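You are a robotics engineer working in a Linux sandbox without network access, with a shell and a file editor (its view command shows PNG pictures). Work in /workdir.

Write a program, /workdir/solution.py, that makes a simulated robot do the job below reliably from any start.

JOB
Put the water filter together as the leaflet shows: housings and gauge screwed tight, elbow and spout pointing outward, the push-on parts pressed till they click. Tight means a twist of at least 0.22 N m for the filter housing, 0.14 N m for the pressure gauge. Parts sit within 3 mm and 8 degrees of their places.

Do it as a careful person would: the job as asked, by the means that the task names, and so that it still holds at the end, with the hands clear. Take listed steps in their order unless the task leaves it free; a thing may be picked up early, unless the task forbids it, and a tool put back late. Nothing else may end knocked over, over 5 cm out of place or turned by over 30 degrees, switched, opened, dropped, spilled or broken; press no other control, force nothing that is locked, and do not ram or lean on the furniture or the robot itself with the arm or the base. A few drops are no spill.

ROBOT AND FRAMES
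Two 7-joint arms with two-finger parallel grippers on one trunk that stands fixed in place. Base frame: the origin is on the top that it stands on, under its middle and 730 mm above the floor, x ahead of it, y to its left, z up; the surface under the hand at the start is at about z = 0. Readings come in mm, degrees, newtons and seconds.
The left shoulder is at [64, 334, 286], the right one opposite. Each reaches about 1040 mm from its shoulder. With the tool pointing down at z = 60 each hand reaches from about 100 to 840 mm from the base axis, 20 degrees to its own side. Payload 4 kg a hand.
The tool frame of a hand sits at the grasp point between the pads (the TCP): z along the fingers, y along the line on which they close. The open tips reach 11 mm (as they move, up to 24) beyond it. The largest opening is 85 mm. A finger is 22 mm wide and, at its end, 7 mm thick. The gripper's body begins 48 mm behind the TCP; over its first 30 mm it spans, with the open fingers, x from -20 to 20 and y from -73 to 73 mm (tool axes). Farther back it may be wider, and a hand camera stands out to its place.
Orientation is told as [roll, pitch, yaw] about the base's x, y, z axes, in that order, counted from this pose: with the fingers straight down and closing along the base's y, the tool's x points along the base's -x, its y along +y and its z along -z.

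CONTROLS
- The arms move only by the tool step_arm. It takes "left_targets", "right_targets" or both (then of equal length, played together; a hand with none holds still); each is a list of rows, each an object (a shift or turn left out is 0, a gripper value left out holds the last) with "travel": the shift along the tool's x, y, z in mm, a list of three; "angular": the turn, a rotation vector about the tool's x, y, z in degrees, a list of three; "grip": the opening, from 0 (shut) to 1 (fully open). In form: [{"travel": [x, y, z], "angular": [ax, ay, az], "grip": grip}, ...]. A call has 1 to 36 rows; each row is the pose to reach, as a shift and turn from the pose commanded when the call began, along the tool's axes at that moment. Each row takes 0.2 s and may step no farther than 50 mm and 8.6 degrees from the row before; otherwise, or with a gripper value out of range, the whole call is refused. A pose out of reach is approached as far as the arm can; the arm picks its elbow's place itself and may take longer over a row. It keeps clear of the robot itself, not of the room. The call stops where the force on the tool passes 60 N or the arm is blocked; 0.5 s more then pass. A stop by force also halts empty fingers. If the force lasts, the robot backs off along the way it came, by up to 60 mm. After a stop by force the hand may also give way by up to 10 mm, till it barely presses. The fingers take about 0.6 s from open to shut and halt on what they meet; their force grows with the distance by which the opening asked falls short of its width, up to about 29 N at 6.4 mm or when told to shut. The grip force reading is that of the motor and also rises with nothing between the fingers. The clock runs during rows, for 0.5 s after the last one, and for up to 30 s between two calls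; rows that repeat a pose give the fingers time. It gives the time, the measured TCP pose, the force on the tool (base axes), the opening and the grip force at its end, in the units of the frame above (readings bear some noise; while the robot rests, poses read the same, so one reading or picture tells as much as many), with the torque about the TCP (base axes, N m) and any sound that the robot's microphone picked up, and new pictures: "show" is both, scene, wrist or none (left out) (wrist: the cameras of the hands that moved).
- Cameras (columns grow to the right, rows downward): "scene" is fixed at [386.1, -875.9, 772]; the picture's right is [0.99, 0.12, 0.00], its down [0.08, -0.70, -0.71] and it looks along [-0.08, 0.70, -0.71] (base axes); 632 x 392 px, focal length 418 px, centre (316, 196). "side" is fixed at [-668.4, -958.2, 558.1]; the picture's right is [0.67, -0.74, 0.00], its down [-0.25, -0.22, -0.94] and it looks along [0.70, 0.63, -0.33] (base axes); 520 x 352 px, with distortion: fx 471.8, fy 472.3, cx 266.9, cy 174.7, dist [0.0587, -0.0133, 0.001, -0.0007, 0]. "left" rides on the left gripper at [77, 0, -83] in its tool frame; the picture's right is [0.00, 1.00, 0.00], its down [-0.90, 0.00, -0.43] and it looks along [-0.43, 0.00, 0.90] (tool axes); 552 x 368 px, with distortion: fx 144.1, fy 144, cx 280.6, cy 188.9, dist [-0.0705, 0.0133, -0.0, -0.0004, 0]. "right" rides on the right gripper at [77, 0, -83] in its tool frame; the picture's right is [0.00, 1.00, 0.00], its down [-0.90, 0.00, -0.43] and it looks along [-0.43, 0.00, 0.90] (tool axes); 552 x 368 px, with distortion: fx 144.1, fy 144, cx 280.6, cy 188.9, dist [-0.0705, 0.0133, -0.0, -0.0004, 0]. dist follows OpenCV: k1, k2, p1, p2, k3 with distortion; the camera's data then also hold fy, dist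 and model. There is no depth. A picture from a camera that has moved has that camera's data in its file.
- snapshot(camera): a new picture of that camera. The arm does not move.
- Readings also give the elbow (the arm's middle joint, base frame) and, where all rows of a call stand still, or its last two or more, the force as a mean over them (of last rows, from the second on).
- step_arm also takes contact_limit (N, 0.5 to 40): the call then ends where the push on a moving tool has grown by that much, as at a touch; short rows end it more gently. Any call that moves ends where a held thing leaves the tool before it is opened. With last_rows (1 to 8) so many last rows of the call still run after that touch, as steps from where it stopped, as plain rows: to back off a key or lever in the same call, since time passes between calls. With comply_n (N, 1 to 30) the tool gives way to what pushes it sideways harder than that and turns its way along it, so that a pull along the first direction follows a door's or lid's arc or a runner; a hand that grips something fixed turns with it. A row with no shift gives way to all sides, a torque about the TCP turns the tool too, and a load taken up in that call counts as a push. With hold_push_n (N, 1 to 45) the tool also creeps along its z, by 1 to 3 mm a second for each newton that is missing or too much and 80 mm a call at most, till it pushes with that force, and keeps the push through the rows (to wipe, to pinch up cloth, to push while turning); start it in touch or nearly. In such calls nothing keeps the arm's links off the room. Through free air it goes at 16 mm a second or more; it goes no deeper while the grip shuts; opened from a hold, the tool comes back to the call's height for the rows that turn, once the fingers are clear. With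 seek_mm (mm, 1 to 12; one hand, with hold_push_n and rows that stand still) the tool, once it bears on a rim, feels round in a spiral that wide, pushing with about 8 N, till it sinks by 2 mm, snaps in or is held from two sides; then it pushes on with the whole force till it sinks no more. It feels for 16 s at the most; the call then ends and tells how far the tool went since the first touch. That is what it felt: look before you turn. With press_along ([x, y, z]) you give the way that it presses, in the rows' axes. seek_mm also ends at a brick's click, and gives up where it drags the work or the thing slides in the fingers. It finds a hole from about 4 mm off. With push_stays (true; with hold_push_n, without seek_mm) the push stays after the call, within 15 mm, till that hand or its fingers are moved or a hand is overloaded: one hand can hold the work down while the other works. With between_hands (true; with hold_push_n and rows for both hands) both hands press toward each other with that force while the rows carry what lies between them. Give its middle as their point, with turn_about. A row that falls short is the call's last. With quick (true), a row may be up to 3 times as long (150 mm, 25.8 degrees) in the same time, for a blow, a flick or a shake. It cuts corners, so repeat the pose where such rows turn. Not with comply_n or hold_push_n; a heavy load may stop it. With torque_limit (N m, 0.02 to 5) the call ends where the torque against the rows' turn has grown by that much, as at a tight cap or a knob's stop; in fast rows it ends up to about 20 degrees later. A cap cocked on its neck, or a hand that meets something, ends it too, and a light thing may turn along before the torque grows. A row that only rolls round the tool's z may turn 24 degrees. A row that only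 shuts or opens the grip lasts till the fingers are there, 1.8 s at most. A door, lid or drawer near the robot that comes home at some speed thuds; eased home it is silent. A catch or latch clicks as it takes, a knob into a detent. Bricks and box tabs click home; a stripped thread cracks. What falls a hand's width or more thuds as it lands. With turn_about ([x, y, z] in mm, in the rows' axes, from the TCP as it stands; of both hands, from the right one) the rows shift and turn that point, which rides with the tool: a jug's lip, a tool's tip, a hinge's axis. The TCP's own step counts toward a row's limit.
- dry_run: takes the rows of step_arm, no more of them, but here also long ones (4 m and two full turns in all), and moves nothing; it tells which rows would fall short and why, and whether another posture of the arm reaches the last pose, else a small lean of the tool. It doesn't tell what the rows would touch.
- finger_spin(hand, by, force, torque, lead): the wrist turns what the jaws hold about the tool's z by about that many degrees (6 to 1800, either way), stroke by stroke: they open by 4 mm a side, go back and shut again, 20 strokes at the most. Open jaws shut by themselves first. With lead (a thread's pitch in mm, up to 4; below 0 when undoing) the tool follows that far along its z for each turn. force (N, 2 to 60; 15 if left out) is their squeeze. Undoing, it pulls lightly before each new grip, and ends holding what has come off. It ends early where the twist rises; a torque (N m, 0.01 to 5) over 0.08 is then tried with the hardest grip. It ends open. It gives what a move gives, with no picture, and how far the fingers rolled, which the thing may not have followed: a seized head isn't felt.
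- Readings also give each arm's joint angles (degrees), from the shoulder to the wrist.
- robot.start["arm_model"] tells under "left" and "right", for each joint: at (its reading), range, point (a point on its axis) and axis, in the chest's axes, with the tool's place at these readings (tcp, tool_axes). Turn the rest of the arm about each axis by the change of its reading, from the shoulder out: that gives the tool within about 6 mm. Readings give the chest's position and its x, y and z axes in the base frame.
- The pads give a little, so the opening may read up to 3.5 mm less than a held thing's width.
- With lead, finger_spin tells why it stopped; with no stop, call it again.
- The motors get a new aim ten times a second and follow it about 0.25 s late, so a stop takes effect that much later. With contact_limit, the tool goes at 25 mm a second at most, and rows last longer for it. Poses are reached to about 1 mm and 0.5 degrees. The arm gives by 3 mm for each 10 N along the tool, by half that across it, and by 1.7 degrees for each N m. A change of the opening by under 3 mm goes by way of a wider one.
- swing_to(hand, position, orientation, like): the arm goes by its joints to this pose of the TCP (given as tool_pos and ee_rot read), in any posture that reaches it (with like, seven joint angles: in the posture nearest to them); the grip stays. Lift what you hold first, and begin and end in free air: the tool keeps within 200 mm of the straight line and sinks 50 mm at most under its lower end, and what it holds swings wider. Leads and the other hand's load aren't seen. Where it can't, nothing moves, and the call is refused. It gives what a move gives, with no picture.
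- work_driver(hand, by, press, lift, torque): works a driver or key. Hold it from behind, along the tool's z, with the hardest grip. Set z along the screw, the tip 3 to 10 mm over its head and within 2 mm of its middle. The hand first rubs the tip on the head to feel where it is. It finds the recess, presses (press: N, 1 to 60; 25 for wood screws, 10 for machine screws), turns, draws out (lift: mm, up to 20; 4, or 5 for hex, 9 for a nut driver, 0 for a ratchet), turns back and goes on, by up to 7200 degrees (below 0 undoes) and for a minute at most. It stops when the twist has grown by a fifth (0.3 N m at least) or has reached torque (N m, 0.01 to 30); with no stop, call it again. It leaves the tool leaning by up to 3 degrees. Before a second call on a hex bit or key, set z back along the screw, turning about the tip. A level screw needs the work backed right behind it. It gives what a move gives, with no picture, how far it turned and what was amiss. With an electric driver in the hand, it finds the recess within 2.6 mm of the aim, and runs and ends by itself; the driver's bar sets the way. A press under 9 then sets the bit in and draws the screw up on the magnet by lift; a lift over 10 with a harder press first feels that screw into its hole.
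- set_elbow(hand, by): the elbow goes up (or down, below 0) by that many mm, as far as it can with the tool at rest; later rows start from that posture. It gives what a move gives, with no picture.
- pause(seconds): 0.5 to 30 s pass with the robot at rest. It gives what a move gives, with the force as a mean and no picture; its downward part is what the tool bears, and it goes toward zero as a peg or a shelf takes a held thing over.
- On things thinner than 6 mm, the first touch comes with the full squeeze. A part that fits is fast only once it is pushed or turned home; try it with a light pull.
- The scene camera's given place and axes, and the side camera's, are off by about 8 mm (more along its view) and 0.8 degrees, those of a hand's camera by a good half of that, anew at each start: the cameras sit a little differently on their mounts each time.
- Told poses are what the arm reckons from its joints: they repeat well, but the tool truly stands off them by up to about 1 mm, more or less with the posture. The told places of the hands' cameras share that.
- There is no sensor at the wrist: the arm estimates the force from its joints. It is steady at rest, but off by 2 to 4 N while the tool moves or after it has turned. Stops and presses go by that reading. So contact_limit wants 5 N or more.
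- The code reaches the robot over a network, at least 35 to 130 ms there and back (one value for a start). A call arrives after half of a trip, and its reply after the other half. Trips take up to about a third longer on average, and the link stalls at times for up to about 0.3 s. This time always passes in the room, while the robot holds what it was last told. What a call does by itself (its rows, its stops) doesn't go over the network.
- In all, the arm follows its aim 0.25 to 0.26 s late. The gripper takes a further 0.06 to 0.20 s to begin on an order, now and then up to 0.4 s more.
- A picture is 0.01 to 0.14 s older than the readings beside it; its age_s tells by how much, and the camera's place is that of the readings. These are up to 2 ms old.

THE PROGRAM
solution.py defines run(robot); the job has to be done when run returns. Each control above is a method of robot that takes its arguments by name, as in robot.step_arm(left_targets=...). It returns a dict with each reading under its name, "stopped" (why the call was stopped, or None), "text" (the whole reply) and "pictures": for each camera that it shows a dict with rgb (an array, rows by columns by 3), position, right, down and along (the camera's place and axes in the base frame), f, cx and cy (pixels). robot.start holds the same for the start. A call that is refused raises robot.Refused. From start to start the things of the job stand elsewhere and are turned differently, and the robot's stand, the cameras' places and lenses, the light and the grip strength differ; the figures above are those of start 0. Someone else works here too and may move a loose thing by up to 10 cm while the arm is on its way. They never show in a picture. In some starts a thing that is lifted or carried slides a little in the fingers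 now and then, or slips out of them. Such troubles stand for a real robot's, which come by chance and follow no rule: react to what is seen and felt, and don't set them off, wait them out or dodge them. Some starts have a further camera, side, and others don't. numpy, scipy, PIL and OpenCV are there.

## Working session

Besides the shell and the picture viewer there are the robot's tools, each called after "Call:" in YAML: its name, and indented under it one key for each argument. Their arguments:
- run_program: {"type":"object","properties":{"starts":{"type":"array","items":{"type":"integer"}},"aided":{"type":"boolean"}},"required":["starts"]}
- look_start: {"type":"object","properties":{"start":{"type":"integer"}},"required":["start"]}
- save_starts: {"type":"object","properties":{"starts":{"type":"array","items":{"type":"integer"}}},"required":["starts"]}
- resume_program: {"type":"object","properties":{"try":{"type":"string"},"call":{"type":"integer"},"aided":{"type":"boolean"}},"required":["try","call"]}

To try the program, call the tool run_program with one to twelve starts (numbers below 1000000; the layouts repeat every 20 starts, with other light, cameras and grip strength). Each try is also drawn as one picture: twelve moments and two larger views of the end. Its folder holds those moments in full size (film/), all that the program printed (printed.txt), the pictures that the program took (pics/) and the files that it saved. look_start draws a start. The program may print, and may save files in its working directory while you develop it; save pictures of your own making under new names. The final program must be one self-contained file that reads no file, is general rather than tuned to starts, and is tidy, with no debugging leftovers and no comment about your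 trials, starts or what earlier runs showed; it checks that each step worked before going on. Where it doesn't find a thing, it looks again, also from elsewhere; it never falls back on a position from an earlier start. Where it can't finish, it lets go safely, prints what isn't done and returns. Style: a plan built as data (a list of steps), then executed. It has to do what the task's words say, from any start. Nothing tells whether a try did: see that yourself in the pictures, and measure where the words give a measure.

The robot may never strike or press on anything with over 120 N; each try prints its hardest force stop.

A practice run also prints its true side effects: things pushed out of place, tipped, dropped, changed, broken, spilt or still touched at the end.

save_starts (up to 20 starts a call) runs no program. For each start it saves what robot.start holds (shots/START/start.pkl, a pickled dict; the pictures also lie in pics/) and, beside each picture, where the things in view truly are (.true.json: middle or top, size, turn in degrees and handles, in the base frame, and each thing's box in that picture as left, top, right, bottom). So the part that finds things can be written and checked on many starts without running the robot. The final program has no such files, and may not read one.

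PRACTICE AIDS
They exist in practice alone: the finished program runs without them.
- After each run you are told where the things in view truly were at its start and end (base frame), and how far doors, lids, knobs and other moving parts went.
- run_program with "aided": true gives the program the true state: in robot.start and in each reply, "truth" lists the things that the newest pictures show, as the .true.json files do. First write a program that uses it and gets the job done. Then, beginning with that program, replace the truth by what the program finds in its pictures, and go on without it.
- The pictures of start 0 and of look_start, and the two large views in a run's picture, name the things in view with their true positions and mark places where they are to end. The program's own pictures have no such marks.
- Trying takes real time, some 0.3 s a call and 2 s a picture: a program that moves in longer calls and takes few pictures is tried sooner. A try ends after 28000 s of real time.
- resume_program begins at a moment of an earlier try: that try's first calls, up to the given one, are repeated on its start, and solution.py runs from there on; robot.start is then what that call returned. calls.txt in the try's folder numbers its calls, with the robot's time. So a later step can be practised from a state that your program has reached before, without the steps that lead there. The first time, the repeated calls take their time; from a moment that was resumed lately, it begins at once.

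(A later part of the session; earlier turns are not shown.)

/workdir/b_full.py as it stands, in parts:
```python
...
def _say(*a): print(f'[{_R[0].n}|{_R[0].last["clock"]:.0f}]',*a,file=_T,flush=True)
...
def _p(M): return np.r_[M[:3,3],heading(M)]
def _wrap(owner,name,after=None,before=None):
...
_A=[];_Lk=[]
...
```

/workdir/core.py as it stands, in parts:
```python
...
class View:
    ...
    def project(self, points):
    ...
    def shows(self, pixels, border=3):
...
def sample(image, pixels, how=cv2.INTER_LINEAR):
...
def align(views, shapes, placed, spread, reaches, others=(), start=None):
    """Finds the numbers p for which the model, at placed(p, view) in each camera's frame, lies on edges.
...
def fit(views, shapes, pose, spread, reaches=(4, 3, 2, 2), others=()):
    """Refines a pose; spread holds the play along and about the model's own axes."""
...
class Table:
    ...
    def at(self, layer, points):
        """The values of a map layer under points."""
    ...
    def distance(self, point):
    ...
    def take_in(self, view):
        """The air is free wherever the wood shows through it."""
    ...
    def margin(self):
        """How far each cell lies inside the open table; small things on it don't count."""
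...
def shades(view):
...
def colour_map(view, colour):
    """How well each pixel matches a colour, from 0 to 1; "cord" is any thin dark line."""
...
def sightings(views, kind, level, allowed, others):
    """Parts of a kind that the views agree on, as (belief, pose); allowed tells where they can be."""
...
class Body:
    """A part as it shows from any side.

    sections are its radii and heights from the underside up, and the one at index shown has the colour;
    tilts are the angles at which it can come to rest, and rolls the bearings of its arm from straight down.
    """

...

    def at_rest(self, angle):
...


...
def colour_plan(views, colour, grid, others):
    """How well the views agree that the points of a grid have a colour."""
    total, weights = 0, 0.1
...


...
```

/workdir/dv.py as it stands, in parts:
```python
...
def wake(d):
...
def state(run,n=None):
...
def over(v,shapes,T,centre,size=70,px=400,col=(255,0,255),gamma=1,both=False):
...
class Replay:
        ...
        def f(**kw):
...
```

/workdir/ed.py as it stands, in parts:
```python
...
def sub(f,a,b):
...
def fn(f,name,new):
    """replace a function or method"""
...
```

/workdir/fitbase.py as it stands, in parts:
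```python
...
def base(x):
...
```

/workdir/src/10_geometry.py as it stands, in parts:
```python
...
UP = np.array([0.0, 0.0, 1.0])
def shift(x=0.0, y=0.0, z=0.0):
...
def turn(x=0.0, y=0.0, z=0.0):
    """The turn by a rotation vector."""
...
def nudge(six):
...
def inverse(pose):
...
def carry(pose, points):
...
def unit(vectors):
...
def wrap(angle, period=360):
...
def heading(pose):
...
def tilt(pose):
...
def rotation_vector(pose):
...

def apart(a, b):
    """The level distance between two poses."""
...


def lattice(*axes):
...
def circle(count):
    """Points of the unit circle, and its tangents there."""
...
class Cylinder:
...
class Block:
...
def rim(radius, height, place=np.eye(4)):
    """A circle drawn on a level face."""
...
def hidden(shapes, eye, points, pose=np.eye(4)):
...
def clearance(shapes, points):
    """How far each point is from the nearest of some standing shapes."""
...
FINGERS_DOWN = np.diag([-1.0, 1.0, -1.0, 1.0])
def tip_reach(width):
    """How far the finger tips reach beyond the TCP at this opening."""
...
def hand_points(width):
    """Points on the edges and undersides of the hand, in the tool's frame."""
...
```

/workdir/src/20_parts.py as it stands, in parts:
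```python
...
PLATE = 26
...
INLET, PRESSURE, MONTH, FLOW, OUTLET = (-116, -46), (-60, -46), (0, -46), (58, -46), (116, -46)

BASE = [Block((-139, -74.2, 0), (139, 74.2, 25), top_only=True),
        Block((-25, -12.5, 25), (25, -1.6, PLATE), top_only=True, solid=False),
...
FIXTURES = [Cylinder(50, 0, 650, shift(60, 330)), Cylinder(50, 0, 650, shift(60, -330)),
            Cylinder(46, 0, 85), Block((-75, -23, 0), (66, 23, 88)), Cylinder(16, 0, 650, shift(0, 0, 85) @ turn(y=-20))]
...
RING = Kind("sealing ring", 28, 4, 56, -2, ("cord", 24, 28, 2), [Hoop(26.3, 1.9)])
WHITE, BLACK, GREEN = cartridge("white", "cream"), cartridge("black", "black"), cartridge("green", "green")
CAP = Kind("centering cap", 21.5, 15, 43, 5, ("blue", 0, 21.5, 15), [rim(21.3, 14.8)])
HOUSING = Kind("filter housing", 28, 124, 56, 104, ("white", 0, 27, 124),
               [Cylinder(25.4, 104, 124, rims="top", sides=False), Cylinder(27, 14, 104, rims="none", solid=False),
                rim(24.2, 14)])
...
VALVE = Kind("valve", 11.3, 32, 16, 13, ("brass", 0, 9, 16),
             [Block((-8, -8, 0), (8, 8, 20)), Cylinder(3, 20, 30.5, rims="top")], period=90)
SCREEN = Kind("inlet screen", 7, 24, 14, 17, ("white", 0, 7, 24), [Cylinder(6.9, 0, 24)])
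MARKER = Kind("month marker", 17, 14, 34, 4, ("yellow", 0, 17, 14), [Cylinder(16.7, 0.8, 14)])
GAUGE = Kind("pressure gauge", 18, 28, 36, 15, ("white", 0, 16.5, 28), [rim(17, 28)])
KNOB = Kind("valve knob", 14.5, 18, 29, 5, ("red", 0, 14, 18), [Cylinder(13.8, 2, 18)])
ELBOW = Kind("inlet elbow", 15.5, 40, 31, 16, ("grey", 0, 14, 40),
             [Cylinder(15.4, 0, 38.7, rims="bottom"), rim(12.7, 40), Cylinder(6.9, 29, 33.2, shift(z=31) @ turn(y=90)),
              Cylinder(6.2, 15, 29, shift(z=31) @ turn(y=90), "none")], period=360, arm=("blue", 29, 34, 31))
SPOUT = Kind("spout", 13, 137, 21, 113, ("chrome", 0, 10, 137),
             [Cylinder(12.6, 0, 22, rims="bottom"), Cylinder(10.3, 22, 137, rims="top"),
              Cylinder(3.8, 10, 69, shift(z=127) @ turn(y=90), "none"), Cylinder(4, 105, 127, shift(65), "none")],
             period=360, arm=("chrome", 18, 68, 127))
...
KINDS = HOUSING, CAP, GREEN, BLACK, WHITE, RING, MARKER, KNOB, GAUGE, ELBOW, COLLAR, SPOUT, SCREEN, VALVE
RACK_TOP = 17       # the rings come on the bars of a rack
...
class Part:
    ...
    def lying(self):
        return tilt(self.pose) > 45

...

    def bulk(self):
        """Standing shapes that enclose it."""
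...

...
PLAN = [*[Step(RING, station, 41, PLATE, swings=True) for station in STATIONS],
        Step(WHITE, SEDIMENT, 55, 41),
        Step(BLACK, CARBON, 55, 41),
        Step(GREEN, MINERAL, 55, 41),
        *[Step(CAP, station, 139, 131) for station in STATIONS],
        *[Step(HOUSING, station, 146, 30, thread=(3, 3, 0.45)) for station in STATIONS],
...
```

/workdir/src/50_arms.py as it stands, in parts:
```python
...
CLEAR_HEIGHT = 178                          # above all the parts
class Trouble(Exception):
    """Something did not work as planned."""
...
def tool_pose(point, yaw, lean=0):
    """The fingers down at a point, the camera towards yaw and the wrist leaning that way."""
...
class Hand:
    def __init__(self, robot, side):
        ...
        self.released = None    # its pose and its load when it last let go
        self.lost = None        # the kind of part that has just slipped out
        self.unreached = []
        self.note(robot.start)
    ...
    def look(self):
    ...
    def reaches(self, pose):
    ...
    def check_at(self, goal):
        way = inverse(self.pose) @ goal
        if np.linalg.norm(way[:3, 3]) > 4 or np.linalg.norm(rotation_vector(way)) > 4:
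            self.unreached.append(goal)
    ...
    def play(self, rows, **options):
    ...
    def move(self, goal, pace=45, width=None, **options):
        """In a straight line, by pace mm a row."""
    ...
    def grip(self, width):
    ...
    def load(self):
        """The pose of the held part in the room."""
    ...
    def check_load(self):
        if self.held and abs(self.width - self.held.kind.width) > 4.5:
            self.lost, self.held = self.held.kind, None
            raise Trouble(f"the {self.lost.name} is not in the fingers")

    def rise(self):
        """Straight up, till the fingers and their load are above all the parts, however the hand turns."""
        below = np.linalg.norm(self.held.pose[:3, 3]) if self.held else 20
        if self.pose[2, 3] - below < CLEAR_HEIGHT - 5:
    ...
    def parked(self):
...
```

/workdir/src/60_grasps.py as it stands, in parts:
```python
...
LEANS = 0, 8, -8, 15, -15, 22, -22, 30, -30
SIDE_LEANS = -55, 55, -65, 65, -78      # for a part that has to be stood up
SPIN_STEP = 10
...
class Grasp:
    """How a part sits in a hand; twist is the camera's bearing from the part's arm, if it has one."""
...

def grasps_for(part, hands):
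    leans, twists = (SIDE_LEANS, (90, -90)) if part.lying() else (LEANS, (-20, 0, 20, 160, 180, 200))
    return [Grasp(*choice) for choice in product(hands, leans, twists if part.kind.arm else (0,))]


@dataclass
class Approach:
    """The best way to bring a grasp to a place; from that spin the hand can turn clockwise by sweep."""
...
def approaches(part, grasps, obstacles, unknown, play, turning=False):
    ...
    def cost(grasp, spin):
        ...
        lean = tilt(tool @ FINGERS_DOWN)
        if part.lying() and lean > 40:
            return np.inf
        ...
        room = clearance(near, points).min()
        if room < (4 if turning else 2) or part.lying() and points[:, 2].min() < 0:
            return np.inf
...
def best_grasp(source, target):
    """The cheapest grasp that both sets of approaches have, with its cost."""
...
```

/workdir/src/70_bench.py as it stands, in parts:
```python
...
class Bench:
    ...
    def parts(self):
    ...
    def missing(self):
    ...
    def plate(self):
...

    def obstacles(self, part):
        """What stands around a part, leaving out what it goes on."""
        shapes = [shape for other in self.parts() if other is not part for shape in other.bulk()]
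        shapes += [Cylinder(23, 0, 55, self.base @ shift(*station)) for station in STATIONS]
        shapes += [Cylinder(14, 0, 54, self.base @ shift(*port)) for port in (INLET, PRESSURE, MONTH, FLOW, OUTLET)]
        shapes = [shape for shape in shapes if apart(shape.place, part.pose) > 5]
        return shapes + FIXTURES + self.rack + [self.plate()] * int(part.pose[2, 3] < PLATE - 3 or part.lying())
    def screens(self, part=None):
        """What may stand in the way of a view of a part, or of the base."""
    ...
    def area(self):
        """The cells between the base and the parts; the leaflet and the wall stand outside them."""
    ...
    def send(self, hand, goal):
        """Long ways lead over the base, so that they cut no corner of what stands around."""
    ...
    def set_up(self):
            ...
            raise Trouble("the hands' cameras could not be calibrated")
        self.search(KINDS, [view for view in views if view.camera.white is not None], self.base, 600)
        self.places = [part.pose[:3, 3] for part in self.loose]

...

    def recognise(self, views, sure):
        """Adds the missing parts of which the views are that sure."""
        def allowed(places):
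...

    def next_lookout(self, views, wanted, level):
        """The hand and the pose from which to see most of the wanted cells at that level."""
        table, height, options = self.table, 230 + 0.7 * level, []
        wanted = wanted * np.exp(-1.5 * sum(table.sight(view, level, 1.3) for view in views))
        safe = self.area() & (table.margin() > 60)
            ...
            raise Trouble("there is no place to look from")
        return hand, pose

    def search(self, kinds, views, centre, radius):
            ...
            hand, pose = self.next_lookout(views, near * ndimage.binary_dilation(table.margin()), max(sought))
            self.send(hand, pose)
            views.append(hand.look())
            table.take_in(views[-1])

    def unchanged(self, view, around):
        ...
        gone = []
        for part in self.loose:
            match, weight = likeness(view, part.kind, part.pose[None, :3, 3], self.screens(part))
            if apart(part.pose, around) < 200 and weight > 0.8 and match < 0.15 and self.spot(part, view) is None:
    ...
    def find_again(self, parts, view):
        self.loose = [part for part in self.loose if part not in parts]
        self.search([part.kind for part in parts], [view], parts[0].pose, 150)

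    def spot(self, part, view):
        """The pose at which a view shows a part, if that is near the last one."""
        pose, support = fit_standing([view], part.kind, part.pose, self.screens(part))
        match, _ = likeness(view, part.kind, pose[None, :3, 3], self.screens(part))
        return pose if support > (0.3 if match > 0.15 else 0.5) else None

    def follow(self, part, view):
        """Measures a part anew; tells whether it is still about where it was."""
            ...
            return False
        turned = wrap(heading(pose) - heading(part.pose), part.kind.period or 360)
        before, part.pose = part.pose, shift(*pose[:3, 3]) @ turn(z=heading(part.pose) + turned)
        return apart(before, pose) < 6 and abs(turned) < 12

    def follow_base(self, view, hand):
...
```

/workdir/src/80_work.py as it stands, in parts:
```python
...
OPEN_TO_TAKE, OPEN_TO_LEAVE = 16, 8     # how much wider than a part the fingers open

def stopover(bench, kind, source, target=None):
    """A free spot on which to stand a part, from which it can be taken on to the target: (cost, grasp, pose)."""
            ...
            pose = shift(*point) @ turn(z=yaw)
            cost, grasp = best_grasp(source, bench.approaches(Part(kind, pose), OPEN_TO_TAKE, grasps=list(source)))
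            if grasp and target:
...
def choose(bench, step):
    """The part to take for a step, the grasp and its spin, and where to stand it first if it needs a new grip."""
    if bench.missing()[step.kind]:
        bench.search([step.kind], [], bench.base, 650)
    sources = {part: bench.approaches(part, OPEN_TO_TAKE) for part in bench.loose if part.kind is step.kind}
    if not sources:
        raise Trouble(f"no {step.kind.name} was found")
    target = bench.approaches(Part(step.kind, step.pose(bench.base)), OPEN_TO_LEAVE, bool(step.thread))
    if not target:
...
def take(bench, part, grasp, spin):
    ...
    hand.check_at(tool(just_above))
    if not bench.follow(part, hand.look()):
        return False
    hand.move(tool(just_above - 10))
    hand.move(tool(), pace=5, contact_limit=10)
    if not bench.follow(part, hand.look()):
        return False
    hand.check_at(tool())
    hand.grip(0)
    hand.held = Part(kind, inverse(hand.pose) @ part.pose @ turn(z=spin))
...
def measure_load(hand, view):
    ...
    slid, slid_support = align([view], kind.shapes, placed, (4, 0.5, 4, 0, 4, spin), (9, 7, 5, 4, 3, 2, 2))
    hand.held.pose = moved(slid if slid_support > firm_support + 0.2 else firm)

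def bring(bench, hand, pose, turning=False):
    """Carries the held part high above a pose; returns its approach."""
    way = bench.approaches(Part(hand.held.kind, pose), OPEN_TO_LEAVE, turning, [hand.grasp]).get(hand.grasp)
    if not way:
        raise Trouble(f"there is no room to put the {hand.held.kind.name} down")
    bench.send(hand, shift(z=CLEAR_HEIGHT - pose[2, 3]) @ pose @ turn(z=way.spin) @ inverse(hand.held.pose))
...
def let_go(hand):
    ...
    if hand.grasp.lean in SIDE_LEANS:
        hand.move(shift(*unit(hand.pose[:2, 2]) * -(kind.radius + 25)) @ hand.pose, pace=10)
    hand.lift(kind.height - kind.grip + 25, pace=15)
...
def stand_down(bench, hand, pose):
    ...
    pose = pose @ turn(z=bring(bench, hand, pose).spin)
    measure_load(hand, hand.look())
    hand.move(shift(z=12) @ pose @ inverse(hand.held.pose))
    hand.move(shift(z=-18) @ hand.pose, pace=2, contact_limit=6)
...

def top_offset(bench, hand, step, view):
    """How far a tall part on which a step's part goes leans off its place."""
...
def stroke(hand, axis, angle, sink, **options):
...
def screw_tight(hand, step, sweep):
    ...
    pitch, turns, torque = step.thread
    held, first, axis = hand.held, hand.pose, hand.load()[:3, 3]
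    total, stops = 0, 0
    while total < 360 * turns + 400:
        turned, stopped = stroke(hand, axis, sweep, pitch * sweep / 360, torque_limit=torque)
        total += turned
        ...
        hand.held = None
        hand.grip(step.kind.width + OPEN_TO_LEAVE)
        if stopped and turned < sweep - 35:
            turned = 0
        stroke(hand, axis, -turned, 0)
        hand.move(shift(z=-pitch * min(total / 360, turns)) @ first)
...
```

View /workdir/tmp/a.png

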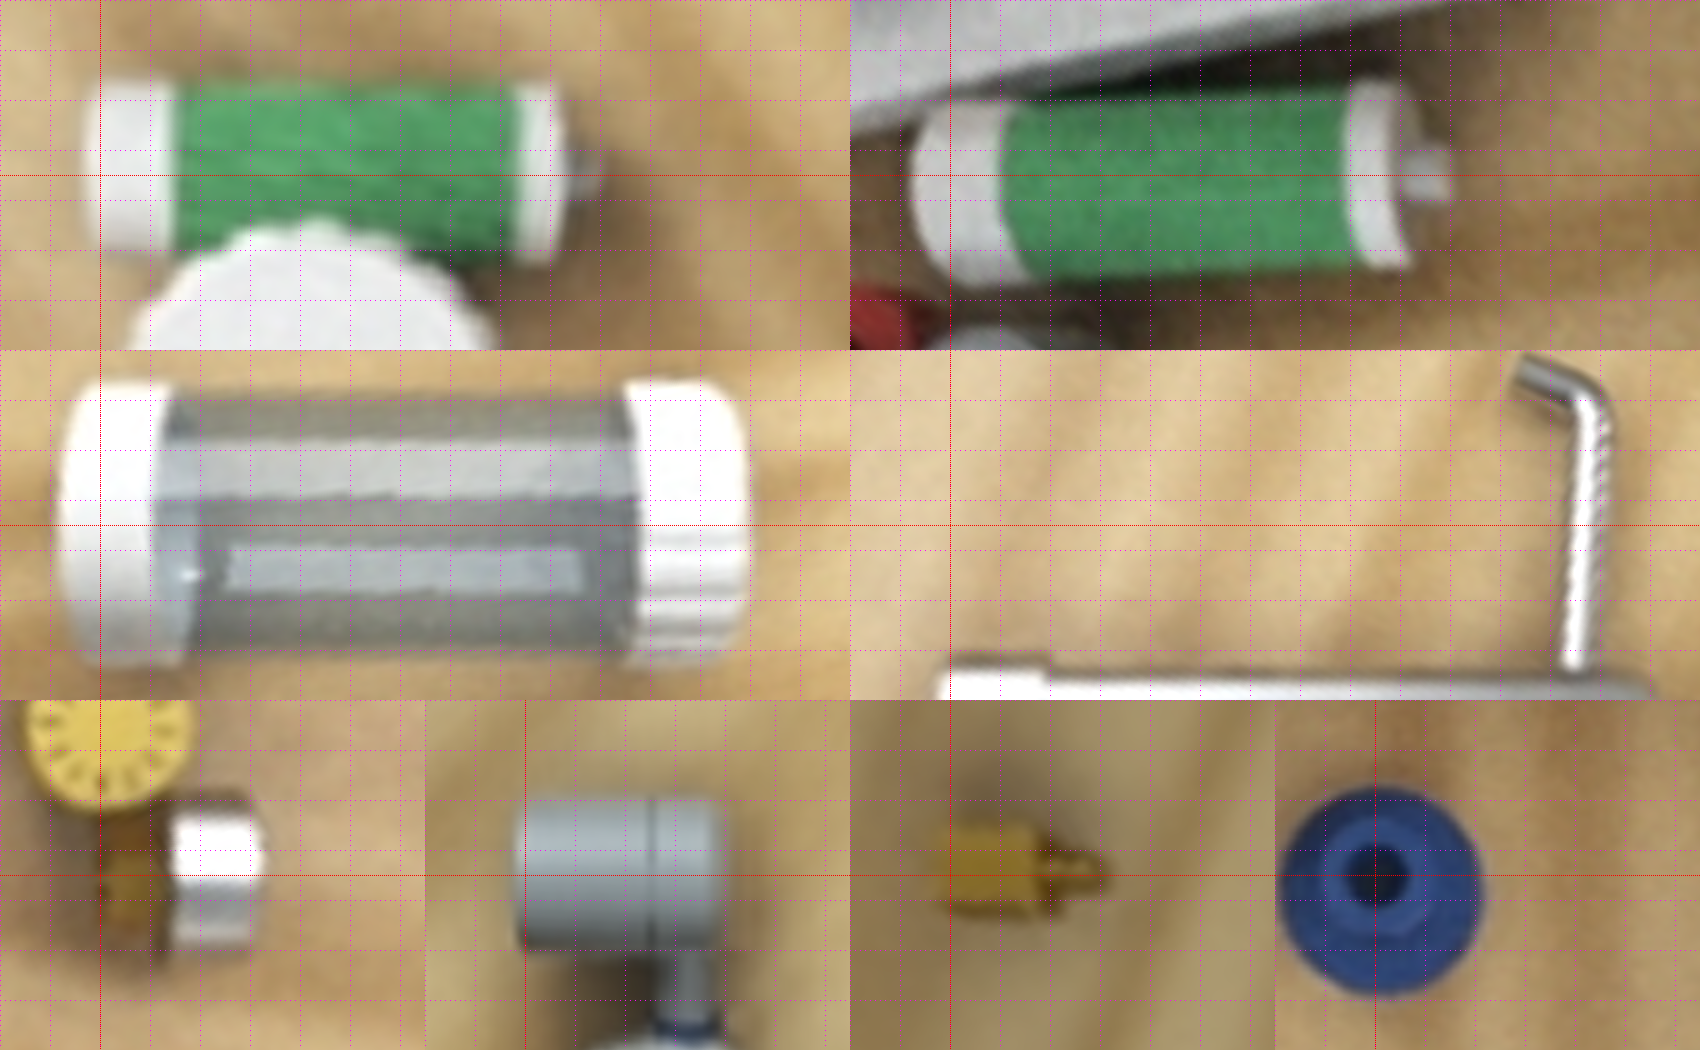

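```bash
cd /workdir; cat > src/47_fallen.py <<'E'
# ---------------------------------------------------------------- finding parts that have fallen over

class Body:
    """A part as it shows from any side.

    sections are its radii and heights from the underside up; the one at index shown has the colour.
    rests are the ways in which it can lie, each as a tilt and the bearing of its arm from straight down.
    """

    def __init__(self, sections, colour, shown=0, bore=0, rests=((90, 0),), arm=(), shapes=None):
        tops = [top for _, top in sections]
        self.sections = [Cylinder(radius, bottom, top) for (radius, top), bottom in zip(sections, [0, *tops])]
        self.shapes = shapes or [*self.sections, *arm] + [rim(bore, 0)] * (bore > 0)
        self.colour, self.shown, self.bore, self.rests = colour, self.sections[shown], bore, rests
        self.centre = (self.shown.bottom + self.shown.top) / 2 * UP

    def at_rest(self, angle):
        """Its pose on the table at a tilt, with the centre of its coloured section above the origin."""
        pose = turn(y=angle) @ shift(*-self.centre)
        corners = [(section.radius, 0, z) for section in self.sections for z in (section.bottom, section.top)]
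        return shift(z=-carry(pose, corners)[:, 2].min()) @ pose


BODIES = {**{kind: Body([(18, 16), (17.4, 82), (18, 90), (5.7, 97.5)], colour, 1, 6.5)
             for kind, colour in ((WHITE, "white"), (BLACK, "black"), (GREEN, "green"))},
          HOUSING: Body([(28, 16), (26, 104), (27.7, 124)], "white", 2, 24.2),
          SPOUT: Body([(12.6, 22), (10.3, 137)], "chrome", 1, 7, ((91, 84), (91, -84)), SPOUT.shapes[2:]),
          ELBOW: Body([(15.4, 39.5)], "chrome", 0, 11, ((90, 74), (90, -74), (90, 180), (135, 0)), ELBOW.shapes[2:]),
          VALVE: Body([(8, 20), (3, 31)], "brass", shapes=VALVE.shapes),
          SCREEN: Body([(6.9, 24)], "chrome"),
          GAUGE: Body([(11.3, 12), (17.7, 28)], "chrome", 1, 0, ((40, 0), (90, 0), (180, 0))),
          CAP: Body([(11.5, 12), (21.3, 15)], "blue", 1, 6.5, ((50, 0), (180, 0))),
          MARKER: Body([(16.7, 14)], "yellow", 0, 6.3, ((90, 0), (180, 0))),
          KNOB: Body([(13.8, 18)], "red", 0, 3.5, ((90, 0), (180, 0)))}


def colour_plan(views, colour, grid, others):
    """How well the views agree that the points of a grid have a colour."""
    total, weights = 0, 0.1
    for view in views:
        pixels, ray = view.project(grid), view.pose[:3, 3] - grid
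        weight = view.shows(pixels) * np.clip(250 * ray[..., 2] / (ray ** 2).sum(2), 0, 1) ** 3
        seen = weight > 0.02
        for shapes, pose in others:
            seen[seen] = ~hidden(shapes, view.pose[:3, 3], grid[seen], pose)
        total, weights = total + seen * weight * sample(colour_map(view, colour), pixels), weights + seen * weight
    return total / weights


def patches(plan, length, width, cell):
    """For each cell of a plan: how well an oblong patch around it stands out, and at which heading."""
    span = np.arange(-32, 33) * cell
    scores, yaws = [], np.arange(0, 180, 6 if length > 50 else 15)
    for yaw in yaws:
        x, y, _ = np.moveaxis(carry(turn(z=-yaw), lattice(span, span, [0])[:, :, 0]), 2, 0)
        outside = np.maximum(abs(x) - length / 2, abs(y) - width / 2)
        face, around = outside < 0, abs(outside - 8) < 3
        scores.append(cv2.filter2D(plan, -1, face / face.sum() - around / around.sum()))
    return np.max(scores, 0), yaws[np.argmax(scores, 0)]


def fit_lying(views, kind, pose, others, reaches=(4, 3, 2, 2)):
    """Refines the pose of a part that lies.  Several views also tell whether it is propped up on something."""
    frame = shift(*Part(kind, pose).middle()) @ turn(z=np.degrees(np.arctan2(pose[1, 2], pose[0, 2])))
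    propped = 3 * (len(views) > 1)

    def moved(p):
        return frame @ nudge(p[:6]) @ inverse(frame) @ pose @ turn(z=p[6])

    p, support = align(views, BODIES[kind].shapes, lambda p, view: inverse(view.pose) @ moved(p),
                       (4, 4, propped, 0, propped, 8, propped * bool(kind.arm)), reaches, others)
    return moved(p), support


def shows_bore(view, body, pose):
    """Whether the middle of a part's underside is darker than the face around it."""
    ring = circle(8)[0]
    middle, face = (sample(shades(view)[..., 0], view.project(carry(pose, ring * radius))).mean()
                    for radius in (body.bore / 3, body.bore + 3))
    return middle < face - 0.15


def lying_sightings(views, kind, level, allowed, others, cell=2.5):
    """Like sightings, for parts that have fallen over."""
    body, found = BODIES[kind], []
    eyes = np.array([view.pose[:3, 3] for view in views])
    spans = [np.arange(min(eyes[:, i] - 1.3 * eyes[:, 2]), max(eyes[:, i] + 1.3 * eyes[:, 2]), cell) for i in (0, 1)]
    grid = lattice(*spans, [level])[:, :, 0]
    plan = colour_plan(views, body.colour, grid + min(kind.width, kind.height) / 2 * UP, others)
    for angle, roll in body.rests:
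        rest, shown = body.at_rest(angle), body.shown
        length = abs(rest[0, ::2]) @ (2 * shown.radius, shown.top - shown.bottom)
        score, yaws = patches(plan, length, 2 * shown.radius, cell)
        peaks = (score > 0.3) & (score == ndimage.maximum_filter(score, 11))
        peaks[peaks] = allowed(grid[peaks])
        for match, yaw, *place in sorted(zip(score[peaks], yaws[peaks], *grid[peaks].T))[-3:]:
            near = [views[i] for i in np.linalg.norm(eyes - place, axis=1).argsort()[:3]]
            guesses = [shift(*place) @ turn(z=yaw + more) @ rest @ turn(z=roll) @ shift(z=along)
                       for more in range(0, 360, 360 if angle == 180 else 180 if kind.height > 50 else 30)
                       for along in ((-8, 0, 8) if length > 50 else (0,))]
            pose, _ = max((fit_lying(near, kind, guess, others, (4, 2)) for guess in guesses), key=lambda f: f[1])
            pose, support = fit_lying(near, kind, pose, others)
            if angle == 180 and body.bore:
                support *= 2 * shows_bore(near[0], body, pose)
            found.append((match * support, pose))
    return found


E
cat > t.py <<'E'
from ed import *
P,A,G,B,W='20_parts.py','50_arms.py','60_grasps.py','70_bench.py','80_work.py'
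sub(P,'''Cylinder(3.8, 10, 69, shift(z=127) @ turn(y=90), "none"), Cylinder(4, 105, 127, shift(65), "none")],''','''Cylinder(3.8, 10, 63, shift(z=127) @ turn(y=90), "none"),
              Cylinder(3.8, 0, 17, shift(62, 0, 127) @ turn(y=150), "top")],''')
sub(P,'tilt(self.pose) > 45','tilt(self.pose) > 25')
sub(P,'''    def bulk(self):''','''    def footprint(self):
        return self.bulk() if self.lying() else self.bulk()[:1]

    def bulk(self):''')
sub(A,"        self.lost = None        # the kind of part that has just slipped out\n","")
sub(A,'''abs(self.width - self.held.kind.width) > 4.5:
            self.lost, self.held = self.held.kind, None
            raise Trouble(f"the {self.lost.name} is not in the fingers")''','''abs(self.width - self.grasp.width(self.held.kind)) > 4.5:
            kind, self.held = self.held.kind, None
            raise Trouble(f"the {kind.name} is not in the fingers")''')
sub(A,"np.linalg.norm(self.held.pose[:3, 3]) if self.held else 20","max(np.linalg.norm(self.held.pose[:3, 3]) if self.held else 0, 20)")
sub(G,"SIDE_LEANS = -55, 55, -65, 65, -78      # for a part that has to be stood up","SIDE_LEANS = -55, -65, -78, -135, 46, 60, 78, 130       # for a part that has fallen over")
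fn(G,'tool','''    def side_hold(self, kind):
        """How far the tips reach beyond a part's axis, and the heights on it between which they lie."""
        slope = np.radians(abs(self.lean))
        beyond = min(kind.width / 2 - 1.5 - 11 * abs(np.cos(slope)), kind.height / 14 + 1, 7)
        span = 2 * (11 * np.sin(slope) + beyond * abs(np.cos(slope)))
        if kind.height > 50:
            low = 0.53 * kind.height - span / 2
        elif abs(self.lean) < 90:
            low = 1
        else:
            low = max(section.top for section in BODIES[kind].sections if section.top - section.bottom > 5) - 1 - span
        return beyond, low, low + span

    def width(self, kind):
        if self.lean not in SIDE_LEANS:
            return kind.width
        _, low, high = self.side_hold(kind)
        return max(2 * section.radius for section in BODIES[kind].sections if section.top > low and section.bottom < high)

    def tool(self, part, spin):
        """The tool's pose on a part, spun about the part's axis.  A leaning pad takes it nearer its low corner."""
        kind = part.kind
        if self.lean in SIDE_LEANS:
            beyond, low, high = self.side_hold(kind)
            aside, tips = 0, (low + high) / 2
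        else:
            aside, beyond = 0.16 * self.lean, 0
            tips = max(kind.grip, 0.4 - part.pose[2, 3])
            tips += (11 - abs(aside)) * np.sin(np.radians(abs(self.lean))) * (kind.grip > 0)
        return (part.pose @ tool_pose(tips * UP, spin + self.twist, self.lean)
                @ shift(-aside, 0, beyond - tip_reach(self.width(kind))))
''')
fn(G,'grasps_for','''def grasps_for(part, hands):
    leans, twists = LEANS, (-20, 0, 20, 160, 180, 200)
    if part.lying():
        upward = np.degrees(np.arctan2(part.pose[2, 1], part.pose[2, 0]))
        leans, twists = LEANS + SIDE_LEANS, (upward, upward + 180)
    return [Grasp(*choice) for choice in product(hands, leans, twists if part.kind.arm else (0,))]
''')
sub(G,"part.lying() and lean > 40","part.lying() and lean > 53")
sub(G,"or part.lying() and points[:, 2].min() < 0:","or lean + tilt(part.pose) > 35 and points[:, 2].min() < 0.5:")
fn(B,'approaches','''    def unknown(self, shapes):
        """A test for points in space that has not been seen to be free, apart from that near some shapes."""
        heights = self.table.heights * (self.table.clearance(shapes + [self.plate()]) > 20)
        heights = ndimage.grey_dilation(ndimage.grey_opening(heights, 2), 3)
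        return lambda points: points[:, 2] < self.table.at(heights, points)

    def approaches(self, part, play, turning=False, grasps=None):
        grasps, obstacles = grasps or grasps_for(part, self.sighted), self.obstacles(part)
        return approaches(part, grasps, obstacles, self.unknown(obstacles + part.bulk()), play, turning)
''')
sub(B,'''        self.search(KINDS, [view for view in views if view.camera.white is not None], self.base, 600)
''','''        views = [view for view in views if view.camera.white is not None]
        self.survey(views)
        for kind in self.missing().elements():
            self.search(kind, views, self.base, 600)
''')
fn(B,'recognise','''    def vacant(self, kind, level):
        """A test for the places at which a further part can be, on the table or on the base."""
        top = ndimage.binary_dilation(self.table.margin(), iterations=3) | self.area()
        taken = FIXTURES + [shape for part in self.parts() for shape in part.footprint()]
        if level == PLATE:
            top, taken = self.table.clearance([self.plate()]) == 0, taken + self.fittings()
        else:
            taken.append(self.plate())
        least = min(kind.radius, kind.height / 2, 14) - 4
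        return lambda places: self.table.at(top, places) & (clearance(taken, places * (1, 1, 0)) > max(least, 0))

    def recognise(self, views, sure):
        """Adds the missing parts of which the views are that sure that they stand on the table or the rack."""
        for kind in KINDS:
            levels = (RACK_TOP, 0) if kind is RING else (0,)
            found = [sighting for level in levels if self.missing()[kind]
                     for sighting in sightings(views, kind, level, self.vacant(kind, level), self.screens())]
            for belief, pose in sorted(found, key=lambda sighting: -sighting[0]):
                if belief > sure and self.missing()[kind] and all(apart(pose, part.pose) > 20 for part in self.loose):
                    self.loose.append(Part(kind, pose))
        rings = [part.pose for part in self.loose if part.kind is RING and part.pose[2, 3] > RACK_TOP / 2]
        if len(rings) > 1:
            along = np.degrees(np.arctan2(*(rings[1] - rings[0])[1::-1, 3]))
            self.rack = [Block((-10, -32, -RACK_TOP), (10, 32, 0), shift(*ring[:3, 3]) @ turn(z=along))
                         for ring in rings]
''')
sub(B,'''def vacant(self, kind, level):
        """A test for the places at which a further part can be, on the table or on the base."""''','''def vacant(self, level, room):
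        """A test for places on the table, or on the base, that have this much room around them."""''')
sub(B,"        least = min(kind.radius, kind.height / 2, 14) - 4\n","")
sub(B,"> max(least, 0))","> room)")
sub(B,"self.vacant(kind, level)","self.vacant(level, kind.radius - 4)")
sub(B,'''        shapes = [shape for other in self.parts() if other is not part for shape in other.bulk()]
        shapes += [Cylinder(23, 0, 55, self.base @ shift(*station)) for station in STATIONS]
        shapes += [Cylinder(14, 0, 54, self.base @ shift(*port)) for port in (INLET, PRESSURE, MONTH, FLOW, OUTLET)]
''','''        shapes = [shape for other in self.parts() if other is not part for shape in other.bulk()] + self.fittings()
''')
sub(B,'''    def obstacles(self''','''    def fittings(self):
        return [Cylinder(23 if port in STATIONS else 14, 0, 55, self.base @ shift(*port))
                for port in (*STATIONS, INLET, PRESSURE, MONTH, FLOW, OUTLET)]

    def obstacles(self''')
sub(B,'''    def next_lookout(self, views, wanted, level):
        """The hand and the pose from which to see most of the wanted cells at that level."""
        table, height, options = self.table, 230 + 0.7 * level, []
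''','''    def look_further(self, views, centre, radius, level):
        """Adds the view that shows most of what the others don't, around a pose and at that level."""
        table, height, options = self.table, 230 + 0.7 * level, []
        wanted = np.clip((radius + 100 - table.distance(centre[:3, 3])) / 250, 0, 1) * (table.margin() > 0)
''')
sub(B,'''        return hand, pose
''','''        self.send(hand, pose)
        views.append(hand.look())
        table.take_in(views[-1])
''')
fn(B,'search','''    def survey(self, views):
        """Looks over the table from ever new places for the parts that stand on it."""
        for view in views:
            self.table.take_in(view)
        for sure in np.linspace(0.34, 0.28, 8):
            self.loose = []
            self.recognise(views, sure)
            if not self.missing():
                return
            self.look_further(views, self.base, 600, max(kind.height for kind in self.missing()))

    def close_views(self, part):
        """Views of a part from several sides, from as low as the things around it allow."""
        obstacles, place, options, views = self.obstacles(part) + part.bulk(), part.middle(), [], []
        unknown = self.unknown(obstacles)
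        for hand, yaw, height in product(self.sighted, range(0, 360, 30), (75, 120, 190)):
            pose = tool_pose(place + height * UP, yaw) @ shift(-35)
            high = shift(z=max(CLEAR_HEIGHT + 25 - pose[2, 3], 0)) @ pose
            points = carry(pose, hand_points(round(hand.width)))
            if hand.reaches(pose) and hand.reaches(high) and clearance(obstacles, points).min() > 15:
                options.append((height / 100 + 40 * unknown(points - 60 * UP).mean(), hand, high, pose))
        while options and len(views) < 3:
            cost, hand, high, pose = min(options, key=lambda option: option[0] + option[1].parked())
            if cost > 5:
                break
            options = [option for option in options if abs(wrap(heading(option[3]) - heading(pose))) > 75]
            self.send(hand, high)
            hand.move(pose)
            views.append(hand.look())
        return views

    def guesses(self, kind, views):
        """Parts of a kind that the views seem to show, standing or not, as (belief, part) with the best first."""
        found = []
        for level in (0, PLATE) + (RACK_TOP,) * (kind is RING):
            found += sightings(views, kind, level, self.vacant(level, kind.radius - 6), self.screens())
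            if kind in BODIES:
                found += lying_sightings(views, kind, level, self.vacant(level, 3), self.screens())
        return [(belief, Part(kind, pose)) for belief, pose in sorted(found, key=lambda guess: -guess[0])]

    def search(self, kind, views, centre, radius):
        """Looks for one part in ever wider circles, and takes a close look at whatever is like it."""
        checked = []
        for count in range(14):
            likely = [part for belief, part in self.guesses(kind, views) if belief > 0.26 - 0.01 * count
                      and all(np.linalg.norm(part.middle() - place) > 30 for place in checked)]
            if not likely:
                self.look_further(views, centre, min(radius + 70 * count, 650), kind.height / 2)
                continue
            checked.append(likely[0].middle())
            close = self.close_views(likely[0])
            views += close
            for belief, part in self.guesses(kind, close if len(close) > 1 else views)[:1]:
                if belief > 0.34 - 0.005 * count:
                    self.loose.append(part)
                    return
''')
sub(B,'''        for part in self.loose:
            match, weight''','''        for part in (part for part in self.loose if not part.lying()):
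            match, weight''')
sub(B,'''        self.search([part.kind for part in parts], [view], parts[0].pose, 150)
''','''        for part in parts:
            self.search(part.kind, [view], part.pose, 150)
''')
sub(B,'''last one."""
''','''last one."""
        if part.lying():
            pose, support = fit_lying([view], part.kind, part.pose, self.screens(part))
            return pose if support > 0.35 else None
''')
sub(B,'''        turned = wrap(heading(pose) - heading(part.pose), part.kind.period or 360)
        before, part.pose = part.pose, shift(*pose[:3, 3]) @ turn(z=heading(part.pose) + turned)
        return apart(before, pose) < 6 and abs(turned) < 12
''','''        before = part.pose
        part.pose = min((pose @ turn(z=yaw) for yaw in range(0, 360, part.kind.period or 360)),
                        key=lambda turned: angle_between(before, turned))
        return apart(before, pose) < 6 and angle_between(before, part.pose) < 12
''')
sub('10_geometry.py','''def apart(a, b):''','''def angle_between(a, b):
    return np.linalg.norm(rotation_vector(inverse(a) @ b))


def apart(a, b):''')
sub(A,'''        way = inverse(self.pose) @ goal
        if np.linalg.norm(way[:3, 3]) > 4 or np.linalg.norm(rotation_vector(way)) > 4:''','''        if np.linalg.norm((self.pose - goal)[:3, 3]) > 4 or angle_between(self.pose, goal) > 4:''')
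fn(W,'stopover','''def resting_poses(kind, point, grasps):
    """The poses in which a part can be put down at a point: upright or, on the way to that, on its side."""
    for yaw in range(0, 360, 60) if kind.period else (0,):
        yield shift(*point) @ turn(z=yaw)
    for grasp in grasps:
        if abs(grasp.lean) > 70:
            outward = np.degrees(np.arctan2(*(point - grasp.hand.shoulder)[1::-1]))
            yield shift(*point) @ turn(z=outward) @ BODIES[kind].at_rest(85) @ turn(z=180 * (grasp.lean > 0) - grasp.twist)


def stopover(bench, kind, source, target=None):
    """A free spot on which to put a part, from which it can be taken on to the target: (cost, grasp, pose)."""
    table = bench.table
    shapes = FIXTURES + bench.rack + [bench.plate()] + [shape for part in bench.loose for shape in part.bulk()]
    room = np.minimum(table.clearance(shapes), table.margin() - 20)
    merit = np.minimum(room, 110) - 0.05 * table.distance(bench.base[:3, 3])
    for ways in filter(None, (source, target)):
        best = min(ways, key=lambda grasp: ways[grasp].cost)
        handy, weight = (700, 1.5) if best.lean in SIDE_LEANS else (450, 0.5)
        merit -= weight * np.maximum(abs(table.distance(best.hand.shoulder) - handy) - 130, 0)
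    merit[(room < kind.radius + 25) | ~bench.area()] = -np.inf
    found = [(np.inf, None, None)]
    for count in range(16):
        if not np.isfinite(merit.max()) or count >= (3 if kind.period else 8) and min(way[0] for way in found) < 60:
            break
        point = table.grid.reshape(-1, 3)[merit.argmax()]
        merit[table.distance(point) < 70] = -np.inf
        for pose in resting_poses(kind, point, source):
            part = Part(kind, pose)
            cost, grasp = best_grasp(source, bench.approaches(part, OPEN_TO_TAKE, grasps=list(source)))
            if part.lying():
                cost += 100
            elif grasp and target:
                cost += min(best_grasp(bench.approaches(part, OPEN_TO_TAKE, grasps=list(target)), target)[0], 60)
            found.append((cost, grasp, pose))
    return min(found, key=lambda way: way[0])
''')
sub(W,'''    if bench.missing()[step.kind]:
        bench.search([step.kind], [], bench.base, 650)
''','''    if bench.missing()[step.kind]:
        hand = min(bench.sighted, key=Hand.parked)
        bench.search(step.kind, [hand.look()], hand.pose, 200)
''')
sub(W,'''    if not bench.follow(part, hand.look()):
        return False
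    hand.check_at(tool())
    hand.grip(0)
    hand.held = Part(kind, inverse(hand.pose) @ part.pose @ turn(z=spin))
    hand.held.pose[1, 3] = 0
    hand.grasp = grasp
''','''    aimed = part.pose
    if not bench.follow(part, hand.look()):
        return False
    if part.lying():
        part.pose = aimed
    hand.check_at(tool())
    hand.grip(0)
    hand.held, hand.grasp = Part(kind, inverse(hand.pose) @ part.pose @ turn(z=spin)), grasp
    hand.held.pose[1, 3] = 0
''')
sub(W,"hand.move(shift(*unit(hand.pose[:2, 2]) * -(kind.radius + 25)) @ hand.pose, pace=10)","hand.move(hand.pose @ shift(z=-kind.radius - 35), pace=10)")
sub(W,'''    measure_load(hand, hand.look())
    hand.move(shift(z=12)''','''    if not Part(kind, pose).lying():
        measure_load(hand, hand.look())
    hand.move(shift(z=12)''')
sub(W,"slid if slid_support > firm_support + 0.2 else firm","slid if kind is RING or slid_support > firm_support + 0.2 else firm")
fn(W,'top_offset','''def aim_offset(bench, hand, step, view):
    """How far off its place a view shows the socket or the cartridge on which a part goes."""
    below = [part for part in bench.parts()[len(bench.loose):] if apart(part.pose, step.pose(bench.base)) < 1]
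    if step.kind is RING:
        shapes, pose = SOCKET, step.pose(bench.base, 0)
    elif step.kind is CAP:
        shapes, pose = below[-1].kind.shapes[1:], below[-1].pose
    else:
        return np.zeros(3)
    others = bench.screens(Part(step.kind, pose)) + [(BODIES[CAP].shapes, hand.load())] * (step.kind is CAP)
    seen, support = fit([view], shapes, pose, (2, 2, 0, 0, 0, 0), (3, 2, 2), others)
    return (seen - pose)[:3, 3] * (support > 0.4)
''')
sub(W,"top_offset(","aim_offset(")
sub(P,'''BASE = [''','''SOCKET = [Cylinder(23, PLATE, 41), Cylinder(6, 41, 55, rims="top")]
BASE = [''')
fn(W,'stroke','''def stroke(hand, held, angle, sink, **options):
    """Turns the hand clockwise about a part's axis while it sinks; returns how far it turned, and if it was stopped."""
    start = hand.pose
    down, about, pace = -held.pose[:3, 2], held.pose[:3, 3], 8
    if tilt(held.pose @ FINGERS_DOWN) < 2:
        down, about, pace = UP, np.zeros(3), 16 if angle > 0 else 24
    rows = [{"travel": (k * sink * down).tolist(), "angular": (k * angle * down).tolist()}
            for k in np.linspace(0, 1, int(abs(angle) / pace) + 2)[1:]]
    stopped = hand.play(rows, turn_about=about.tolist(), **options)["stopped"]
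    return angle / 2 + wrap(heading(start) - heading(hand.pose) - angle / 2), bool(stopped)
''')
sub(W,"held, first, axis = hand.held, hand.pose, hand.load()[:3, 3]","held, first = hand.held, hand.pose")
sub(W,"stroke(hand, axis, sweep","stroke(hand, held, sweep")
sub(W,"stroke(hand, axis, -turned","stroke(hand, held, -turned")
sub(W,"total < 360 * turns + 400","total < 360 * (turns + 2.5)")
sub(W,'''        hand.grip(step.kind.width + OPEN_TO_LEAVE)
        if stopped and''','''        hand.grip(step.kind.width + opening(step.kind, True))
        if stopped and''')
sub(W,"step.pose(bench.base)), OPEN_TO_LEAVE, bool(step.thread))","step.pose(bench.base)), opening(step.kind, step.thread), bool(step.thread))")
sub(W,"Part(hand.held.kind, pose), OPEN_TO_LEAVE, turning,","Part(kind, pose), opening(kind, turning), turning,")
sub(W,'''returns its approach."""
''','''returns its approach."""
    kind = hand.held.kind
''')
sub(W,'''        raise Trouble(f"there is no room to put the {hand.held.kind.name} down")''','''        raise Trouble(f"there is no room to put the {kind.name} down")''')
sub(W,'''def resting_poses''','''def opening(kind, turning):
    """How far the fingers open on a part that is in place; they need more room to swing back round it."""
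    return kind.width / 4 if turning else OPEN_TO_LEAVE


def resting_poses''')
E
python3 t.py; python3 - <<'E'
s=open('/workdir/b_full.py').read().split('\n')
s=[l for l in s if not l.startswith(("_wrap(Bench,'search'","_wrap(None,'top_offset'","_wrap(Bench,'next_lookout'"))]
s+=['''def _d(p): return (p.kind.name.split()[-1],*p.middle().round().astype(int).tolist(),round(tilt(p.pose)))
_wrap(Bench,'survey',lambda r,b,s,views:_say("SURVEY",len(views),'missing',[k.name for k in s.missing()],[_d(p)[:3] for p in s.loose]))
_wrap(Bench,'search',lambda r,b,s,kind,views,*a:_say("SEARCH",kind.name,len(views),[_d(p) for p in s.loose if p not in b]),lambda s,*a:list(s.loose))
_wrap(Bench,'guesses',lambda r,b,s,kind,views:_say(" guess",len(views),[('%.2f'%f,*_d(p)[1:]) for f,p in r[:3]]))
_wrap(None,'aim_offset',lambda r,b,*a:r.any() and _say(' top',r,'sup %.2f'%_A[-1][1]))
_wrap(Bench,'look_further',lambda r,b,s,v,*a:_say(' look',_p(v[-1].holder)))
_wrap(None,'stand_down',lambda r,b,bench,hand,pose:_say(' stood',_d(Part(hand.released[1].kind,hand.released[0]@hand.released[1].pose))))
''']
open('/workdir/b_full.py','w').write('\n'.join(s))
E
./build.sh
cat > t3.py <<'E'
from dv import *
D=pickle.load(open('tmp/drops.pkl','rb'))
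for i in map(int,sys.argv[1:]):
    d=D[i];wake(d);b=state(d['run'],d['n']);b.rack=b.rack[:3];kind=KINDS[d['k']];V=d['views'];t=time.time()
    F=b.guesses(kind,V);out=''
    if F:
        p=F[0][1];b.loose=[q for q in b.loose if q.kind is not kind]+[p];b.missing=lambda:Counter()
        if p.lying():
            try: r=choose(b,[s for s in PLAN if s.kind is kind][0]);out=(r[1].hand.side[0],r[1].lean,int(r[2]),None if r[3] is None else (*r[3][:2,3].astype(int).tolist(),round(tilt(r[3]))))
            except Trouble as e: out=str(e)[-12:],len(b.approaches(p,16)),len(b.approaches(p,8))
    print(i,kind.name.split()[-1],d['truth'] and d['truth'][1],[('%.2f'%f,*p.middle().round().astype(int).tolist(),round(tilt(p.pose))) for f,p in F[:2]],out,'%.0fs'%(time.time()-t),flush=True)
E
(python3 t3.py $(seq 0 20) > tmp/o1 2>&1 &  python3 t3.py $(seq 21 41) > tmp/o2 2>&1; wait); cat tmp/o1 tmp/o2 | tr -d "'"
```

```text
0 cartridge 90 [(0.47, 384, 94, 17, 89), (0.46, 384, 94, 17, 89)] (out of reach, 0, 0) 7s
1 housing 0 [(0.52, 331, 431, 62, 0), (0.23, 272, 208, 57, 98)]  4s
2 spout None [(0.37, 213, 588, 13, 82), (0.29, 213, 588, 13, 83)] (l, -78, 0, (384, 6, 85)) 17s
3 elbow 135 [(0.34, 408, 73, 14, 72), (0.32, 359, 103, 10, 72)] (l, 46, 0, (480, 170, 0)) 16s
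4 gauge None [(0.80, 383, 148, 14, 0), (0.39, 381, 145, 15, 49)]  6s
5 valve None [(0.58, 139, 661, 16, 0), (0.36, 136, 661, 12, 93)]  2s
6 cap 0 [(0.77, 286, -41, 8, 0), (0.62, 292, -40, 3, 39)]  2s
7 screen 180 [(0.67, 463, 137, 12, 0), (0.36, 205, 14, 27, 89)]  5s
8 knob None [(0.79, 110, 78, 9, 0), (0.51, 110, 78, 10, 81)]  3s
9 marker None [(0.77, 273, -179, 7, 0), (0.38, 274, -178, 14, 90)]  2s
10 valve None [(0.61, 517, 199, 16, 0), (0.50, 522, 206, 6, 95)]  4s
11 screen 90 [(0.47, 521, 63, 6, 94), (0.29, 401, -97, 8, 86)] (out of reach, 0, 0) 7s
12 knob None [(1.44, 515, 148, 9, 179), (0.74, 515, 148, 9, 0)] (l, -135, -350, (227, -211, 85)) 11s
13 elbow 90 [(0.30, 154, 30, 20, 0), (0.29, 162, 35, 14, 92)]  14s
14 cap 0 [(0.84, 391, 59, 8, 0), (0.63, 391, 64, 3, 30)]  4s
15 cartridge 90 [(0.48, 243, 291, 17, 88), (0.00, 354, 68, 49, 0)] (out of reach, 0, 0) 6s
16 housing 90 [(0.34, 405, 235, 24, 91), (0.18, 312, 66, 44, 87)] (l, -55, 0, (250, -210, 0)) 12s
17 gauge None [(0.44, 325, 403, 14, 0), (0.39, 321, 394, 15, 92)]  5s
18 screen 90 [(0.50, 107, 45, 7, 91), (0.38, 199, -54, 28, 87)] (r, -55, 0, (490, 40, 0)) 11s
19 knob None [(0.47, 358, 15, 9, 0), (0.44, 351, 17, 11, 93)]  2s
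20 marker None [(0.77, 327, -148, 7, 0), (0.35, 325, -145, 15, 85)]  4s
21 cap 180 [(0.81, 579, 70, 7, 179), (0.81, 469, -15, 8, 0)] (l, 130, -320, (128, 216, 85)) 15s
22 cartridge 90 [(0.61, 368, 16, 14, 91), (0.07, 354, 10, 49, 0)] (out of reach, 0, 0) 8s
23 housing 0 [(0.59, 57, -116, 28, 91), (0.51, 58, -113, 29, 90)] (l, -65, -330, (250, -210, 0)) 15s
24 valve None [(0.58, 220, 614, 12, 89), (0.37, 220, 606, 16, 0)] (l, -78, 0, (266, -170, 85)) 9s
25 knob None [(1.63, 165, 55, 10, 178), (0.78, 165, 55, 9, 0)] (out of reach, 0, 0) 5s
26 marker None [(1.33, 468, -53, 7, 179), (0.65, 468, -53, 7, 0)] (r, -135, -70, (50, 223, 85)) 12s
27 elbow 90 [(0.57, 271, 423, 16, 90), (0.47, 271, 422, 16, 90)] (out of reach, 0, 0) 11s
28 cap 180 [(1.02, 267, -227, 8, 179), (0.66, 270, -225, 8, 0)] (r, -135, -30, (50, 216, 85)) 11s
29 cartridge 0 [(0.29, 447, 342, 49, 0), (0.23, 283, 272, 34, 78)]  5s
30 housing 90 [(0.47, 459, 308, 28, 90), (0.40, 462, 307, 28, 90)] (l, 46, -160, (510, 150, 0)) 18s
31 cap 0 [(0.81, 438, 548, 8, 0), (0.56, 444, 544, 1, 39)]  2s
32 gauge None [(0.49, 477, 18, 18, 90), (0.25, 152, -56, 20, 88)] (l, -78, -20, (426, -85, 85)) 21s
33 valve None [(0.57, 293, -90, 11, 91), (0.40, 287, -87, 16, 0)] (l, -55, 0, (290, -190, 0)) 7s
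34 screen 90 [(0.56, 334, -160, 4, 90), (0.28, 487, 31, 12, 0)] (out of reach, 0, 0) 5s
35 knob None []  4s
36 marker None [(1.17, 473, 532, 8, 178), (0.58, 473, 533, 7, 0)] (l, -135, -90, (306, -183, 85)) 5s
37 elbow 90 [(0.65, 185, -29, 13, 90), (0.55, 185, -29, 14, 90)] (out of reach, 0, 0) 9s
38 cap 0 [(0.63, 304, -231, 8, 0), (0.58, 304, -237, 0, 37)]  2s
39 cartridge 90 [(0.69, 299, 53, 18, 89), (0.00, 132, -230, 49, 0)] (out of reach, 0, 0) 5s
40 housing 90 [(0.52, 95, 128, 28, 90), (0.39, 96, 124, 28, 91)] (r, -78, -10, (440, 130, 0)) 14s
41 spout None [(0.37, 406, 237, 13, 91), (0.30, 406, 236, 10, 86)] (r, 60, 0, (370, -150, 0)) 12s
```

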